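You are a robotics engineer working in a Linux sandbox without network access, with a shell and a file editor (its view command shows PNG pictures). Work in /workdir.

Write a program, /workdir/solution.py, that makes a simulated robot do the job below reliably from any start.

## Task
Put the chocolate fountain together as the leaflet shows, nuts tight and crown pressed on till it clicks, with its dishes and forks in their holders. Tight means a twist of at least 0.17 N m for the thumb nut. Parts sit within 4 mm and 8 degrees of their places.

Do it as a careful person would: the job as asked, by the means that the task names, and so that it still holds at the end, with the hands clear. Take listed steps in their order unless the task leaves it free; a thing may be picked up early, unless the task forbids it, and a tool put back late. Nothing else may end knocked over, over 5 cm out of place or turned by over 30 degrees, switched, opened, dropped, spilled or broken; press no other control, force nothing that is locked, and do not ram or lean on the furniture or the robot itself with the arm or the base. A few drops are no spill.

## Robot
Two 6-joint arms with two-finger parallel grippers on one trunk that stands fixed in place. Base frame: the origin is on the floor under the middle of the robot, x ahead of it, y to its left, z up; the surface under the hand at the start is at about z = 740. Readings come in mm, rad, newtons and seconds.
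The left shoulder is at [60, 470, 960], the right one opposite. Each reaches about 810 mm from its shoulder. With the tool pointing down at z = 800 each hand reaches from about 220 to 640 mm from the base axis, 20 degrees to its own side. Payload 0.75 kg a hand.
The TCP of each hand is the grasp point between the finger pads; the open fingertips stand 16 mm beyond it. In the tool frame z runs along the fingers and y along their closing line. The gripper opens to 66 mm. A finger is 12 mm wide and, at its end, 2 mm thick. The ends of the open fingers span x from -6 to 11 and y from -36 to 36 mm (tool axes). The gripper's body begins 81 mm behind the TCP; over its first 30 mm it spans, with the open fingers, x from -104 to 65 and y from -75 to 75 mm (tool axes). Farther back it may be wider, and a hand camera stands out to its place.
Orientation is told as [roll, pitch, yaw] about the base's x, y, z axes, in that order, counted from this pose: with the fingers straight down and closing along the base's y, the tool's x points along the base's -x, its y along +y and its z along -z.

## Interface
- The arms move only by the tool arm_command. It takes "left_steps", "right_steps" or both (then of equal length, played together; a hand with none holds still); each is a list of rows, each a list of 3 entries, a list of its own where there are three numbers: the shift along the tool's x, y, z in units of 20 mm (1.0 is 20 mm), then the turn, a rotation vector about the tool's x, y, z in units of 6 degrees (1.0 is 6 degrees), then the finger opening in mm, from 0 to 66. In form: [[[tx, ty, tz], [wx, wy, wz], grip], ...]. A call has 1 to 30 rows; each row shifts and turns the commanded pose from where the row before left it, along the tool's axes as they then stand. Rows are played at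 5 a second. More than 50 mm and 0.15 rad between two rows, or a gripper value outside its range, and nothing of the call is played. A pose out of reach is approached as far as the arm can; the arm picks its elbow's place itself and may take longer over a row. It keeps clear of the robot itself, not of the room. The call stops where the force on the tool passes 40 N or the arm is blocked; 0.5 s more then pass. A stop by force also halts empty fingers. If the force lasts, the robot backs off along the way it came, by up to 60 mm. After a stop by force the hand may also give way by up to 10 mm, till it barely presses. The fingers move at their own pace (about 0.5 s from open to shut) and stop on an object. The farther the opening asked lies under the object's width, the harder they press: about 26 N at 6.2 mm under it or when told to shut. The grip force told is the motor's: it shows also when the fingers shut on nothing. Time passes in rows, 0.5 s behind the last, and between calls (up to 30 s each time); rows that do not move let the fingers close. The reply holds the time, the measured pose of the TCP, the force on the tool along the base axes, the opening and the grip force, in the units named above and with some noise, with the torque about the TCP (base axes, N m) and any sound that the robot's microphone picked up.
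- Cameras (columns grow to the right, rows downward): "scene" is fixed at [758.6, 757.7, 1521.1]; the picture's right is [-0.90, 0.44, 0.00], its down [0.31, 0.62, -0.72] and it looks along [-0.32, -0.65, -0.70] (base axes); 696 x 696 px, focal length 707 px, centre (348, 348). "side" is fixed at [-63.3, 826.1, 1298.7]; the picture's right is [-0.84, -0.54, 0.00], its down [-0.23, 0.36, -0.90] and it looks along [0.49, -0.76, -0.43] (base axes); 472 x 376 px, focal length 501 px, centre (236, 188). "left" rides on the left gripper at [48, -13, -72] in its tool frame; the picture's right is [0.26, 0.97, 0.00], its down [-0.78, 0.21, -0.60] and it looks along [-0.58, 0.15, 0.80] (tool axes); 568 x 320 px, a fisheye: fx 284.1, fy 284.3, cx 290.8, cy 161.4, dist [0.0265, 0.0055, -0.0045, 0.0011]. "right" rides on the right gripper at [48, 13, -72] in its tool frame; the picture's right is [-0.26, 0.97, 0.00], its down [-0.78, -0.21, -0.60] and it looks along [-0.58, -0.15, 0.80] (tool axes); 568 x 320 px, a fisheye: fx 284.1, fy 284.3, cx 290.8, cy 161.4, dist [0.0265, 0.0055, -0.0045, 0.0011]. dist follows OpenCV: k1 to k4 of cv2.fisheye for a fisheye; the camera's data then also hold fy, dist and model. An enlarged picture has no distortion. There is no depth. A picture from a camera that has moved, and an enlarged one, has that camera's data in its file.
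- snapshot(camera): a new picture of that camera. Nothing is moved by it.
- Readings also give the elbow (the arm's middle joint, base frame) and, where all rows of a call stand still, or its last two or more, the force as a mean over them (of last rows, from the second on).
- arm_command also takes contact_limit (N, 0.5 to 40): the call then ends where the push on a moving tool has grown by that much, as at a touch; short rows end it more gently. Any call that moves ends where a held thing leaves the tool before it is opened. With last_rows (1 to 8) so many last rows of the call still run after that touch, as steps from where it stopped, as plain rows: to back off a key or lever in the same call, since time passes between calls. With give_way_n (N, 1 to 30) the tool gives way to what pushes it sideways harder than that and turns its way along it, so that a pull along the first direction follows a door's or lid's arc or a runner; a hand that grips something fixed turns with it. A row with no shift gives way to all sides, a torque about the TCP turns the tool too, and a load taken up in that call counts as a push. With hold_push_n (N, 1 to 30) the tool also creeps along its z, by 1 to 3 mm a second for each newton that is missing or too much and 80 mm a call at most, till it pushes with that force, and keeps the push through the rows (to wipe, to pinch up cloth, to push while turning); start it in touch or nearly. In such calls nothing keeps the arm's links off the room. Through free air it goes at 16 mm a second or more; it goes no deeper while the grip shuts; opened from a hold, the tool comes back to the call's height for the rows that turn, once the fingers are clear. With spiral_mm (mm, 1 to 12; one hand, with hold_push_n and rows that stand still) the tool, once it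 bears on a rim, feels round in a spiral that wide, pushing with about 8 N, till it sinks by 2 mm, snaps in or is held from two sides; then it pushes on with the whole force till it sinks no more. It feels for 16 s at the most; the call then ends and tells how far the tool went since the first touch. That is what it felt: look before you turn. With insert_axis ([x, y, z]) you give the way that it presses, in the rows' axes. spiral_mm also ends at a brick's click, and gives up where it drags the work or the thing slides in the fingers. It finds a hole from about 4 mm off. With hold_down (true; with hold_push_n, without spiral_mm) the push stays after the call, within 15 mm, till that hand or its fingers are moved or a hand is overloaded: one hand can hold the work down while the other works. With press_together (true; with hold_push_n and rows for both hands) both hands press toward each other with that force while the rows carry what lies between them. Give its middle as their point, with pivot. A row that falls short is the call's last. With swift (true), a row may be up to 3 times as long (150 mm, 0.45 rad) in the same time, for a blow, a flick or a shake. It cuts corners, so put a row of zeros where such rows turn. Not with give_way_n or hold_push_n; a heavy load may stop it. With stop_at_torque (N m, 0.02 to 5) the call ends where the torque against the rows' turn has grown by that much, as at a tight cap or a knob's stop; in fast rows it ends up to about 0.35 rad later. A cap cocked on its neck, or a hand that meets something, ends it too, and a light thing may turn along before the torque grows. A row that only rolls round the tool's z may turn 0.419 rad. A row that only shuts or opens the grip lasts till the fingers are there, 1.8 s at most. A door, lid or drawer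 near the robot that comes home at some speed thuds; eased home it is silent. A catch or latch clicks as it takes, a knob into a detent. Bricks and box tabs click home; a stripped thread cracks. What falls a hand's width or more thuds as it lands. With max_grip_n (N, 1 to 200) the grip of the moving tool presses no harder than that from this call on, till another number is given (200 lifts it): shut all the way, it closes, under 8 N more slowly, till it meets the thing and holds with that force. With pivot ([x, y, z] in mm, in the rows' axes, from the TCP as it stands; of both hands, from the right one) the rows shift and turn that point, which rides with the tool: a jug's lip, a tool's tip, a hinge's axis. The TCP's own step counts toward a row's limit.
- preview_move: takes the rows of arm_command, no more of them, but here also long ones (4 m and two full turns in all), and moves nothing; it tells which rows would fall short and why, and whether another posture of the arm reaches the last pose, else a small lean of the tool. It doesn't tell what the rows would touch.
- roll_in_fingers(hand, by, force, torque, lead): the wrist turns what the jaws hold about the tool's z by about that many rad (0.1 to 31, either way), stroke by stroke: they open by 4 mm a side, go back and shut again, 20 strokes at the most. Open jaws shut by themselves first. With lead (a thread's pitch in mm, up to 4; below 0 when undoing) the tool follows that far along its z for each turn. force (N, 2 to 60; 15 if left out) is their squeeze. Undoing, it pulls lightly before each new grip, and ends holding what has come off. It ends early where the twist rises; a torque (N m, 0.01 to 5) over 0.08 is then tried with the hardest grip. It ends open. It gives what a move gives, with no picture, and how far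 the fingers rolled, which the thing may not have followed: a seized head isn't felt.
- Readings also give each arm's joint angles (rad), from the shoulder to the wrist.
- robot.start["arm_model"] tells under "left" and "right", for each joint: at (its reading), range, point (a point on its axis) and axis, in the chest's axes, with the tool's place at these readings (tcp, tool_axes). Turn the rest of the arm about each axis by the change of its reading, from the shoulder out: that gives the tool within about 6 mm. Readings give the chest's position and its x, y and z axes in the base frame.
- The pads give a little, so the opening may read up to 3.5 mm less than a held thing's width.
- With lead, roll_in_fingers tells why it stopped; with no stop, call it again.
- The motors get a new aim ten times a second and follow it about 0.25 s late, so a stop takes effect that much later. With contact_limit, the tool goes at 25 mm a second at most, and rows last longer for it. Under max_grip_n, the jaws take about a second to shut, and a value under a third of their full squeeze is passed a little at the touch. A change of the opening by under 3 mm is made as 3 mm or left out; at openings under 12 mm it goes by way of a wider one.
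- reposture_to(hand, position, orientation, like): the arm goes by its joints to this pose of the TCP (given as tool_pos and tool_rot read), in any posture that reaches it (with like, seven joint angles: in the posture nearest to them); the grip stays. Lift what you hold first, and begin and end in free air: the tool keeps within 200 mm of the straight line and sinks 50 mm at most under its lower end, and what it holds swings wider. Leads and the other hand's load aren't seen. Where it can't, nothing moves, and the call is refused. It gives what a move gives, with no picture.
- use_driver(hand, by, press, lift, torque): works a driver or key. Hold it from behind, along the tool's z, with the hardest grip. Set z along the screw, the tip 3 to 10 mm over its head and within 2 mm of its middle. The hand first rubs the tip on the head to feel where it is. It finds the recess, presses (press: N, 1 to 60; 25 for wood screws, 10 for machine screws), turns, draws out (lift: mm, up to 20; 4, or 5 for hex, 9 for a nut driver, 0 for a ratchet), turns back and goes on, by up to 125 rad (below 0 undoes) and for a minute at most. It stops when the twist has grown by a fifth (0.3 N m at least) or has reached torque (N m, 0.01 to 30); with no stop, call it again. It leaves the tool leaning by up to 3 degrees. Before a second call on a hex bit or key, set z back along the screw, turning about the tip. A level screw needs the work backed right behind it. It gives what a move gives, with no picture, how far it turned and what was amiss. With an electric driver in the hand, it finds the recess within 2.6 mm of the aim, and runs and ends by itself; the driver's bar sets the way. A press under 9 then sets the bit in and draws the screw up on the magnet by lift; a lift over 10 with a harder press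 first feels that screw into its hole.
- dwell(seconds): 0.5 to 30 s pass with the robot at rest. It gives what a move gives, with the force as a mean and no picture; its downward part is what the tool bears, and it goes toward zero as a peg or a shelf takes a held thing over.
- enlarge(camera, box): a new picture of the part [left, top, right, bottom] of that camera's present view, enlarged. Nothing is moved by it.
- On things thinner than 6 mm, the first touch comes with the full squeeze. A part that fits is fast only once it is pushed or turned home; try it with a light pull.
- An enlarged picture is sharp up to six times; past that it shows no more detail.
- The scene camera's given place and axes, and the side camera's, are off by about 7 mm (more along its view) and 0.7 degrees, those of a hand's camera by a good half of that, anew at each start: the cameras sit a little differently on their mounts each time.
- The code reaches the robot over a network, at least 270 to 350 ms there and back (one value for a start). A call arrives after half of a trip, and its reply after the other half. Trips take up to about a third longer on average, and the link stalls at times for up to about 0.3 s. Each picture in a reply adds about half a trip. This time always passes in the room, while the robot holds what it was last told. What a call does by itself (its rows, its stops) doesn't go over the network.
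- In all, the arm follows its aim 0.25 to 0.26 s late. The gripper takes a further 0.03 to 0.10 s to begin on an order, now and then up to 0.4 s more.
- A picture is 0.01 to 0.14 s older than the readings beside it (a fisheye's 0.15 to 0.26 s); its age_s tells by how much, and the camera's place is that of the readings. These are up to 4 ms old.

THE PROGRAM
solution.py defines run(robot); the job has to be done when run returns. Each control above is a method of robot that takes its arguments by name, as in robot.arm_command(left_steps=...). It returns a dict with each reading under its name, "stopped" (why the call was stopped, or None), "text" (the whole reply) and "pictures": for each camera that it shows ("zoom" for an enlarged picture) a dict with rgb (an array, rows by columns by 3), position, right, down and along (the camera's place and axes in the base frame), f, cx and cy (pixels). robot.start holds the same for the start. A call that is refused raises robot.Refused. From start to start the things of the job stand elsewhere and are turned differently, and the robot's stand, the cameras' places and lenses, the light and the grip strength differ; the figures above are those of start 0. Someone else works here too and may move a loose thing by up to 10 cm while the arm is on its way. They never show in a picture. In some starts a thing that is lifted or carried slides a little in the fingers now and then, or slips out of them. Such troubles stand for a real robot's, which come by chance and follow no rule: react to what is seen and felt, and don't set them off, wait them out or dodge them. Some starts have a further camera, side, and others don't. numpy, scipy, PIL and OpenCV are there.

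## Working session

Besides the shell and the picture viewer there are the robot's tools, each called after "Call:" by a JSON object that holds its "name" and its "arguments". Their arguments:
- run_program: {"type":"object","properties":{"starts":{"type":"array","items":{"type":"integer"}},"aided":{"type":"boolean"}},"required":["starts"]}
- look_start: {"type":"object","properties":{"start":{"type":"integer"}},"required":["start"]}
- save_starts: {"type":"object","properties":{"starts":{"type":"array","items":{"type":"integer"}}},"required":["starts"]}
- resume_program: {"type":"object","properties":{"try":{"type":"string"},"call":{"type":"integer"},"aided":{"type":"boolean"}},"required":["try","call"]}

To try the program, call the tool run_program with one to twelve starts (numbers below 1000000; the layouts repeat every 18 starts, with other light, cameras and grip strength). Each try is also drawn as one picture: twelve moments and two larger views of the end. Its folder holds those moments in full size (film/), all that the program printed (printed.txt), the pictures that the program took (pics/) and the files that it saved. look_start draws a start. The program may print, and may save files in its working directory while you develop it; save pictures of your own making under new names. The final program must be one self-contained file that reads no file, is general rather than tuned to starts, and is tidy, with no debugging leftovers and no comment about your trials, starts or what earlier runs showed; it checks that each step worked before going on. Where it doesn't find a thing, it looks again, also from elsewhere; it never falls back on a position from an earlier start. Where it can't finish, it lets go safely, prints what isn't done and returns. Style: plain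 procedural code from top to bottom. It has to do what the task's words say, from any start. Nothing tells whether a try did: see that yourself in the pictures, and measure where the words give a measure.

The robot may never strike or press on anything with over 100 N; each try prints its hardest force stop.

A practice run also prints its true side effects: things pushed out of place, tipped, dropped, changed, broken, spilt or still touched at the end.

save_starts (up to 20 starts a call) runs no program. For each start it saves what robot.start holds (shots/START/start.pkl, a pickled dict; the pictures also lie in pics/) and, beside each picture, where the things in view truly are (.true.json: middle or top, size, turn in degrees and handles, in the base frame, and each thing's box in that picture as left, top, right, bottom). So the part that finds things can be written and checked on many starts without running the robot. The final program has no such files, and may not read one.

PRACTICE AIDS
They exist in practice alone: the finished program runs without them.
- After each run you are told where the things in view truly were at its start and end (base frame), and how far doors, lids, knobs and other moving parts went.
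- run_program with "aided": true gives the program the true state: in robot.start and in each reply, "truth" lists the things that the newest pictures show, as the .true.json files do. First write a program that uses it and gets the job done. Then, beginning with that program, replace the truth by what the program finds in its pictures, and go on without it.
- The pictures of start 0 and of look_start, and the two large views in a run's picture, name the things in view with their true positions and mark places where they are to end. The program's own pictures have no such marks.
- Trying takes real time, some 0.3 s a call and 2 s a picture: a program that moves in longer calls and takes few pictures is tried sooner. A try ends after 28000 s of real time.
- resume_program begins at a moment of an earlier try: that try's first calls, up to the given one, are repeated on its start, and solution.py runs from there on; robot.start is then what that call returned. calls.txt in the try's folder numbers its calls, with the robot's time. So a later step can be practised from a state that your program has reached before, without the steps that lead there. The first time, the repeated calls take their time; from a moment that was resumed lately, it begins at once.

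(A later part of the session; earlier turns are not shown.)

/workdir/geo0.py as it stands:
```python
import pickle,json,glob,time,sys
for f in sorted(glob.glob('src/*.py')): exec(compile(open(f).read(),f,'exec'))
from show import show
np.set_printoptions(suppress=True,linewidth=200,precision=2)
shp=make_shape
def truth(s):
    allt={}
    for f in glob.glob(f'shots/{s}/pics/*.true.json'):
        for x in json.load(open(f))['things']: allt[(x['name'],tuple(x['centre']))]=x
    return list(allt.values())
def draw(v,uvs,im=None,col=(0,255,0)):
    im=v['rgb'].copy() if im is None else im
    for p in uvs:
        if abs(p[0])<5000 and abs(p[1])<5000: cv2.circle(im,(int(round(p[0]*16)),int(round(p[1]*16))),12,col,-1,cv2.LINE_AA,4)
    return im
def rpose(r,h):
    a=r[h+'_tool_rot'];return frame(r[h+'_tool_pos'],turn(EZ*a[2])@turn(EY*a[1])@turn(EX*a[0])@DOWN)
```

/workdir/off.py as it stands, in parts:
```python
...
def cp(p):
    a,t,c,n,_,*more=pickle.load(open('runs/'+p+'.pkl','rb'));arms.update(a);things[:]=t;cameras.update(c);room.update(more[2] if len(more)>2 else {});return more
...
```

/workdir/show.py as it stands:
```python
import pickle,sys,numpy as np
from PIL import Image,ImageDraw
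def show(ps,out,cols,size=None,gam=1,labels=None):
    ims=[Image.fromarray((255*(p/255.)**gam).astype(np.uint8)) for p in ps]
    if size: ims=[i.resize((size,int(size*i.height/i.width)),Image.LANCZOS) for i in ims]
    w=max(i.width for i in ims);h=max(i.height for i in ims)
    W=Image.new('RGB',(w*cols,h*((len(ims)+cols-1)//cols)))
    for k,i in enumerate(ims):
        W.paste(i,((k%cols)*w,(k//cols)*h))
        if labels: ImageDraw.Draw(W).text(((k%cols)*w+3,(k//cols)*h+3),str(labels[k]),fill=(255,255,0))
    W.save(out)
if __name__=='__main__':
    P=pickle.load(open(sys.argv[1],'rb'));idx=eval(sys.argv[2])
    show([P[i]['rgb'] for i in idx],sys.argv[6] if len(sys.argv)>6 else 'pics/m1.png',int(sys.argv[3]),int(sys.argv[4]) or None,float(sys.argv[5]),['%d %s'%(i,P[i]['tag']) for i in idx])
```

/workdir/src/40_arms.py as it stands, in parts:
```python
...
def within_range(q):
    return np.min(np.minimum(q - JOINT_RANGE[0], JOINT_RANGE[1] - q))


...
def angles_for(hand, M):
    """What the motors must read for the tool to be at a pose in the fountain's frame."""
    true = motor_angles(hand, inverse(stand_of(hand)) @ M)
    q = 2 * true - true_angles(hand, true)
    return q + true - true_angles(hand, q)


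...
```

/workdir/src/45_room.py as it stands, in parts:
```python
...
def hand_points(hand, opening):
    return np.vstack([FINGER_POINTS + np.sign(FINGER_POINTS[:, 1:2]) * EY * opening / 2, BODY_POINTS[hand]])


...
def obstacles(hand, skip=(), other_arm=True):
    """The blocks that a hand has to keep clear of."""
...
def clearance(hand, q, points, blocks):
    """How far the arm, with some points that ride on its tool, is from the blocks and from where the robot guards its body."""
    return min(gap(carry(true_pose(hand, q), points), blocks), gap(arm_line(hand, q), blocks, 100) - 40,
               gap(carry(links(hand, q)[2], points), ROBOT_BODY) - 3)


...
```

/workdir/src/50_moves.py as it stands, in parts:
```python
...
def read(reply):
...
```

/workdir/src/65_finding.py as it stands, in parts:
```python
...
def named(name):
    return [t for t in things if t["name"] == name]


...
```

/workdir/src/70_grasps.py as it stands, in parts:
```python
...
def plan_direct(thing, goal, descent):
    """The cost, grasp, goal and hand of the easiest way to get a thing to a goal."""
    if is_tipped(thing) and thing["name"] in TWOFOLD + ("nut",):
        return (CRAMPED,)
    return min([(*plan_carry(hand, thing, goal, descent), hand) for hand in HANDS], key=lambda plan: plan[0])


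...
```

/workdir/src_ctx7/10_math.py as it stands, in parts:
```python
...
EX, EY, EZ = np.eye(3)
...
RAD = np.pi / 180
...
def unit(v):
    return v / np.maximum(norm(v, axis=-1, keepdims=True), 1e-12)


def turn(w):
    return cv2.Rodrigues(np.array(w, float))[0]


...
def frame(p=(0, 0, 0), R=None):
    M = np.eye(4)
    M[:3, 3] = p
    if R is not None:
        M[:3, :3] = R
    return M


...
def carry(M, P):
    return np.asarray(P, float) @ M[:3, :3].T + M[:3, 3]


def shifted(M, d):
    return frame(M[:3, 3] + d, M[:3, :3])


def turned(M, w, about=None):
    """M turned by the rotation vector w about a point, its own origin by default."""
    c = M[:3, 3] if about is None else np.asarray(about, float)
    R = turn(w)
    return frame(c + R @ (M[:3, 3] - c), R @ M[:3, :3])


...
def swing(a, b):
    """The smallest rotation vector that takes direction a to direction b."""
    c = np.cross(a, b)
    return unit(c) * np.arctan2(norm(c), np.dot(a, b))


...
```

```bash
cd /workdir && grep -A1 "\[1522\] TROUBLE" runs/040_start507/log.txt | tail -1 | cut -c150-400; grep -B9 -A2 "sits badly" runs/040_start122/log.txt | cut -c1-330; cat > t39.py <<'E'
exec(open('off.py').read())
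cp('040_start507/cp_10')
f=min(named('fork'),key=lambda t:t['pose'][1,3]);f['pose']=frame([148.76,2.58,.2],turn(swing(EZ,unit(np.array([-2.12*RAD,-4.5*RAD,1])))))
goal=frame((64,-124,12))
c,g,_,h=plan_direct(f,goal,55);print(c,h)
f['pose']=frame([146.28,1.5,.94],turn(swing(EZ,unit(np.array([-.57*RAD,-2.45*RAD,1])))))
for M in (f['pose']@g,shifted(turned(f['pose']@g,swing(f['pose'][:3,2],EZ),carry(f['pose'],EZ*18)),EZ*51)):
    q=angles_for(h,M);print(q,M[:3,3],within_range(q),clearance(h,q,hand_points(h,11),obstacles(h,[f])))
E
python3 t39.py
```

```text
, array([ 0.62,  1.16,  0.31,  0.59,  0.63, -0.78]), array([140.96,  -6.48, 226.73]), array([-5.2, -2.8,  2.2]), 10.7)
[1718] PLAN fork left direct 2.5 [153.69 178.71   0.2 ] [ -64. -124.   12.]
[1730] close fork left o274 0.70 n100 [154.99 180.46   1.46] lean [ 0.06 -8.7 ] yaw -1.52
[1734] close fork left o275 0.82 n97 [154.44 178.56   1.72] lean [-1.32 -6.71] yaw -0.26
[1741] miss [0.79 0.56 1.04] width 8.1
[1747] held fork left o276 0.25 n70 [150.28 179.67  54.25] lean [0.6  0.29] yaw -0.26
[1747] held fork left o277 0.56 n79 [166.   165.24  55.97] lean [-5.6   7.83] yaw 0.29
[1747] swing fork scene o278 0.85 n88 [157.81 178.12  53.09] lean [-3.21  2.77] yaw -0.05
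[1762] held fork left o279 0.48 n75 [ -63.53 -123.23   70.06] lean [0.6  0.35] yaw 17.71
[1762] held fork left o280 0.55 n91 [ -41.32 -140.16   69.75] lean [-9.61  8.21] yaw 19.04
[1762] TROUBLE the fork sits badly in the left hand
[1762]   at ('left', array([-1.09,  0.99,  0.58,  0.43,  0.66, -0.49]), array([ -59.27, -126.79,  211.34]), array([ 4.2, -9.6,  0. ]), 7.8) ('right', array([-0.05, -0.45,  1.85,  0.  ,  1.5 ,  0.  ]), array([-195.7 , -460.93,  361.51]), array([0.4, 0. , 0. ]), 26.3)
[1774] swing fork scene o281 0.45 n138 [-124.39  253.32  108.78] lean [-2.8  -9.51] yaw -45.00
5.241033383166743 right
[ 0.6   1.15  0.55  0.94  0.48 -1.16] [141.8  -10.28 158.47] -0.0037105960255021664 9.813144807224443
[ 0.61  1.23  0.2   0.59  0.68 -0.76] [143.19  -4.3  209.84] -0.3501503354116864 27.960215307718997
```

```bash
cd /workdir && cat ovs.py; grep -E "BASE|lean fork" runs/040_start122/log.txt | awk '$1>="[1640]" && $1<="[1720]"' | cut -c1-140 | tail -5; python3 - <<'E'
import pickle,numpy as np
a,t,*_=pickle.load(open('/workdir/runs/040_start122/cp_11.pkl','rb'))
for x in t:
    if x['name'] in('rack','fork'): print(x['name'],x['pose'][:3,3].round(1),x['pose'][1,0].round(3))
E
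python3 ovs.py 040_start122 "[271,272,273,274,275,276,277,278]" 4 400
```

```text
import sys,glob,cv2,os
from show import show
run=sorted(glob.glob('runs/%s*'%sys.argv[1]))[0] if sys.argv[1]!='-' else sorted(glob.glob('runs/*'))[-1]
fs=sorted(glob.glob(run+'/ov/*.jpg'))
if len(sys.argv)<3: print(*[os.path.basename(f) for f in fs]);sys.exit()
idx=list(eval(sys.argv[2]));fs=[f for i in idx for f in fs if int(os.path.basename(f)[:3])==i]
show([cv2.imread(f)[...,::-1] for f in fs],'pics/m1.png',int(sys.argv[3]),int(sys.argv[4]) if len(sys.argv)>4 else None,1,[os.path.basename(f)[:-4] for f in fs])
[1708] lean fork right o267 0.79 n179 [  63.58 -124.35   12.35] lean [2.77 1.57] yaw -0.43
[1708] lean fork side o268 0.79 n179 [  63.58 -124.35   12.35] lean [2.77 1.57] yaw -0.43
[1718] BASE 0.76 656 [ 0.    0.01 -0.  ] lean [0. 0.] yaw 0.00
[1718] lean fork scene o272 0.88 n188 [153.69 178.71   0.2 ] lean [-2.09 -4.51] yaw -0.21
[1718] lean fork side o273 0.88 n188 [153.69 178.71   0.2 ] lean [-2.09 -4.51] yaw -0.21
rack [147.5  -1.3   0. ] -0.019
fork [  63.6 -124.3   12.1] -0.008
fork [148.7  58.7   0. ] -0.019
fork [149.8 118.7   0. ] -0.019
fork [151.  178.7   0. ] -0.019
```

View /workdir/pics/m1.png

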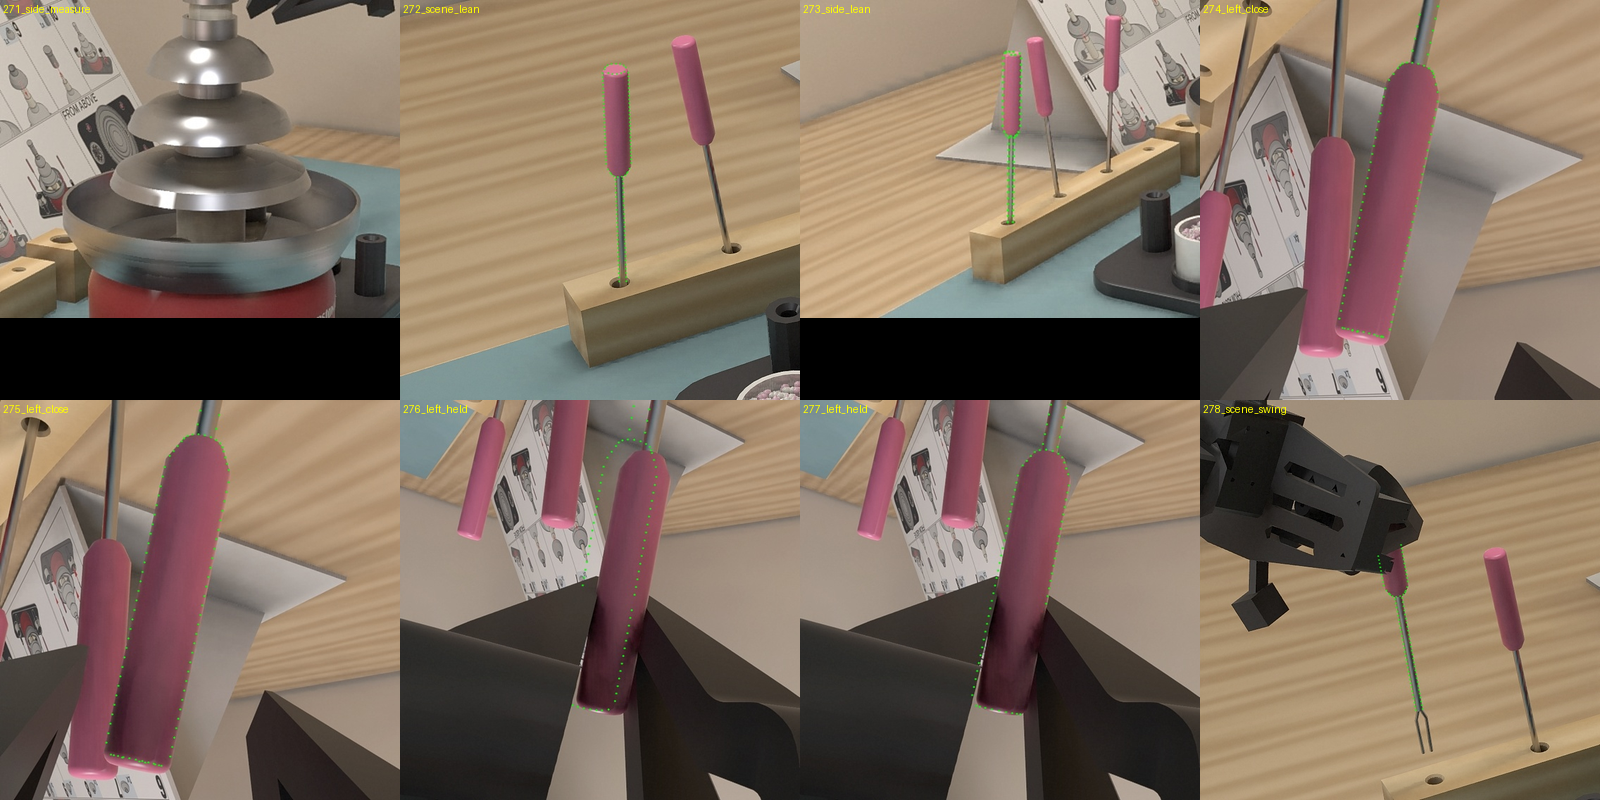

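```bash
cd /workdir && grep -H "lean fork" runs/038_start{2,5,7,13,17}/log.txt | cut -c1-140; grep -h "lean fork" runs/040_start{110,115}/log.txt | grep scene | cut -c1-120; python3 - <<'E'
import pickle
for s in (7,13):
  for r in pickle.load(open('/workdir/runs/038_start%d/recs.pkl'%s,'rb')):
    if r['name']=='fork': print(r['truth'])
E
```

```text
runs/038_start2/log.txt:[261] lean fork scene o36 0.91 n199 [145.02  60.02   0.02] lean [-0.99 -1.61] yaw 0.04
runs/038_start2/log.txt:[261] lean fork side o37 0.91 n199 [145.02  60.02   0.02] lean [-0.99 -1.61] yaw 0.04
runs/038_start5/log.txt:[243] lean fork scene o37 0.75 n206 [144.85  -0.46  -0.12] lean [-1.06 -1.44] yaw 0.02
runs/038_start5/log.txt:[243] lean fork side o38 0.75 n206 [144.85  -0.46  -0.12] lean [-1.06 -1.44] yaw 0.02
runs/038_start7/log.txt:[1072] lean fork scene o58 0.91 n207 [145.03 180.06  -0.02] lean [-1.08 -1.62] yaw 0.70
runs/038_start7/log.txt:[1072] lean fork side o59 0.91 n207 [145.03 180.06  -0.02] lean [-1.08 -1.62] yaw 0.70
runs/038_start7/log.txt:[1236] lean fork scene o63 0.91 n207 [145.09  60.15   0.01] lean [-1.05 -1.67] yaw 0.74
runs/038_start7/log.txt:[1236] lean fork side o64 0.91 n207 [145.09  60.15   0.01] lean [-1.05 -1.67] yaw 0.74
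runs/038_start13/log.txt:[1327] lean fork scene o75 0.89 n205 [145.11 120.44   0.16] lean [ 0.   -0.03] yaw 0.05
runs/038_start13/log.txt:[1327] lean fork side o76 0.89 n205 [145.11 120.44   0.16] lean [ 0.   -0.03] yaw 0.05
runs/038_start13/log.txt:[1426] lean fork scene o77 0.88 n205 [145.13 120.4    0.19] lean [-0.02 -0.01] yaw 0.03
runs/038_start13/log.txt:[1426] lean fork side o78 0.88 n205 [145.13 120.4    0.19] lean [-0.02 -0.01] yaw 0.03
runs/038_start17/log.txt:[226] lean fork scene o33 0.83 n196 [144.96   0.02  -0.08] lean [-0.92 -1.46] yaw 0.20
runs/038_start17/log.txt:[226] lean fork side o34 0.83 n196 [144.96   0.02  -0.08] lean [-0.92 -1.46] yaw 0.20
[1633] lean fork scene o247 0.90 n184 [164.82 174.58   0.24] lean [-2.36 -4.17] yaw -0.66
[1753] lean fork scene o267 0.80 n78 [ -64.29 -124.26   11.67] lean [ 3.04 -0.06] yaw 14.03
[1814] lean fork scene o290 0.89 n178 [  64.63 -124.64   12.08] lean [0.03 0.69] yaw 84.87
[1825] lean fork scene o296 0.93 n181 [162.13 112.26   0.2 ] lean [2.2  4.59] yaw -0.69
[1896] lean fork scene o316 0.87 n270 [ -63.74 -123.96   11.57] lean [-0.13  0.11] yaw -35.08
[1911] lean fork scene o322 0.90 n196 [162.42  54.91   0.31] lean [-2.31 -4.41] yaw -0.50
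[1989] lean fork scene o342 0.86 n179 [-64.23 123.58  11.82] lean [ 2.65 -0.77] yaw -44.88
[2000] lean fork scene o348 0.87 n194 [161.19  -4.95   0.26] lean [-2.27 -4.56] yaw -2.77
[2080] lean fork scene o365 0.74 n119 [ 64.65 122.87  11.82] lean [ 1.32 -0.08] yaw -15.11
[1504] lean fork scene o239 0.86 n206 [148.48 186.81   0.24] lean [-2.02 -4.59] yaw 0.85
[1631] lean fork scene o259 0.81 n171 [ -63.73 -124.39   12.31] lean [-2.68  1.09] yaw 20.10
[1703] lean fork scene o279 0.79 n214 [  65.15 -123.67   11.89] lean [-0.38 -0.74] yaw -0.39
[1714] lean fork scene o285 0.88 n204 [147.49 124.53   0.39] lean [2.27 4.34] yaw 0.46
[1786] lean fork scene o305 0.83 n268 [ -64.49 -124.91   11.97] lean [-1.09  2.  ] yaw -30.40
[1800] lean fork scene o311 0.87 n202 [149.84  66.79   0.44] lean [-2.1  -4.63] yaw 0.78
[1883] lean fork scene o331 0.86 n164 [-63.04 123.98  11.23] lean [-0.09  0.24] yaw -39.79
[1893] lean fork scene o337 0.90 n196 [150.55   6.75   0.4 ] lean [-2.15 -4.58] yaw -0.04
[1956] lean fork scene o353 0.77 n182 [ 64.92 123.61  12.19] lean [-3.01  1.78] yaw -9.14
{'name': 'dipping fork', 'centre': [459.0, 129.0, 770.0], 'size': [12.0, 12.0, 158.0], 'yaw': -87.0, 'tilt': 90, 'foot_top_z': [762.0, 778.0], 'c': array([-56.,  99.,  18.])}
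{'name': 'dipping fork', 'centre': [656.0, 152.0, 831.0], 'size': [12.0, 12.0, 158.0], 'yaw': -90.0, 'tilt': 4, 'foot_top_z': [752.0, 910.0], 'c': array([141., 122.,  79.])}
```

```bash
cd /workdir && ls && wc -l src/*
```

```text
G.json
G_out.json
an1.py
build.py
cams0.pkl
cams4.pkl
deta.pkl
detb.pkl
dev
dry.py
e1.py
e2.py
e3.py
e4.py
ed.py
exp
f1.py
f2.py
f3.py
f4.py
f5.py
f6.py
geo0.py
geo1.py
geo2.py
geo3.py
geo4.py
geo5.py
k1.py
k2.py
k3.py
k4.py
k5.py
k6.py
kin0.pkl
mont.py
o1
o2
off.py
ovs.py
pics
plot.py
resume.json
runs
shots
show.py
solution.py
solution_old_full.py
src
src_ctx3
src_ctx7
start0
survey.py
t1.py
t10.py
t11.py
t12.py
t13.py
t14.py
t15.py
t16.py
t17.py
t18.py
t19.py
t2.py
t20.py
t21.py
t22.py
t23.py
t24.py
t25.py
t26.py
t27.py
t28.py
t29.py
t3.py
t30.py
t31.py
t32.py
t33.py
t34.py
t35.py
t36.py
t37.py
t38.py
t39.py
t4.py
t5.py
t6.py
t7.py
t8.py
t9.py
   85 src/10_math.py
  163 src/20_shapes.py
  283 src/30_vision.py
  114 src/40_arms.py
  157 src/45_room.py
  147 src/50_moves.py
  246 src/60_seeing.py
  155 src/65_finding.py
  154 src/70_grasps.py
  171 src/80_handling.py
  139 src/85_seating.py
  108 src/88_fastening.py
  169 src/90_job.py
 2091 total
```

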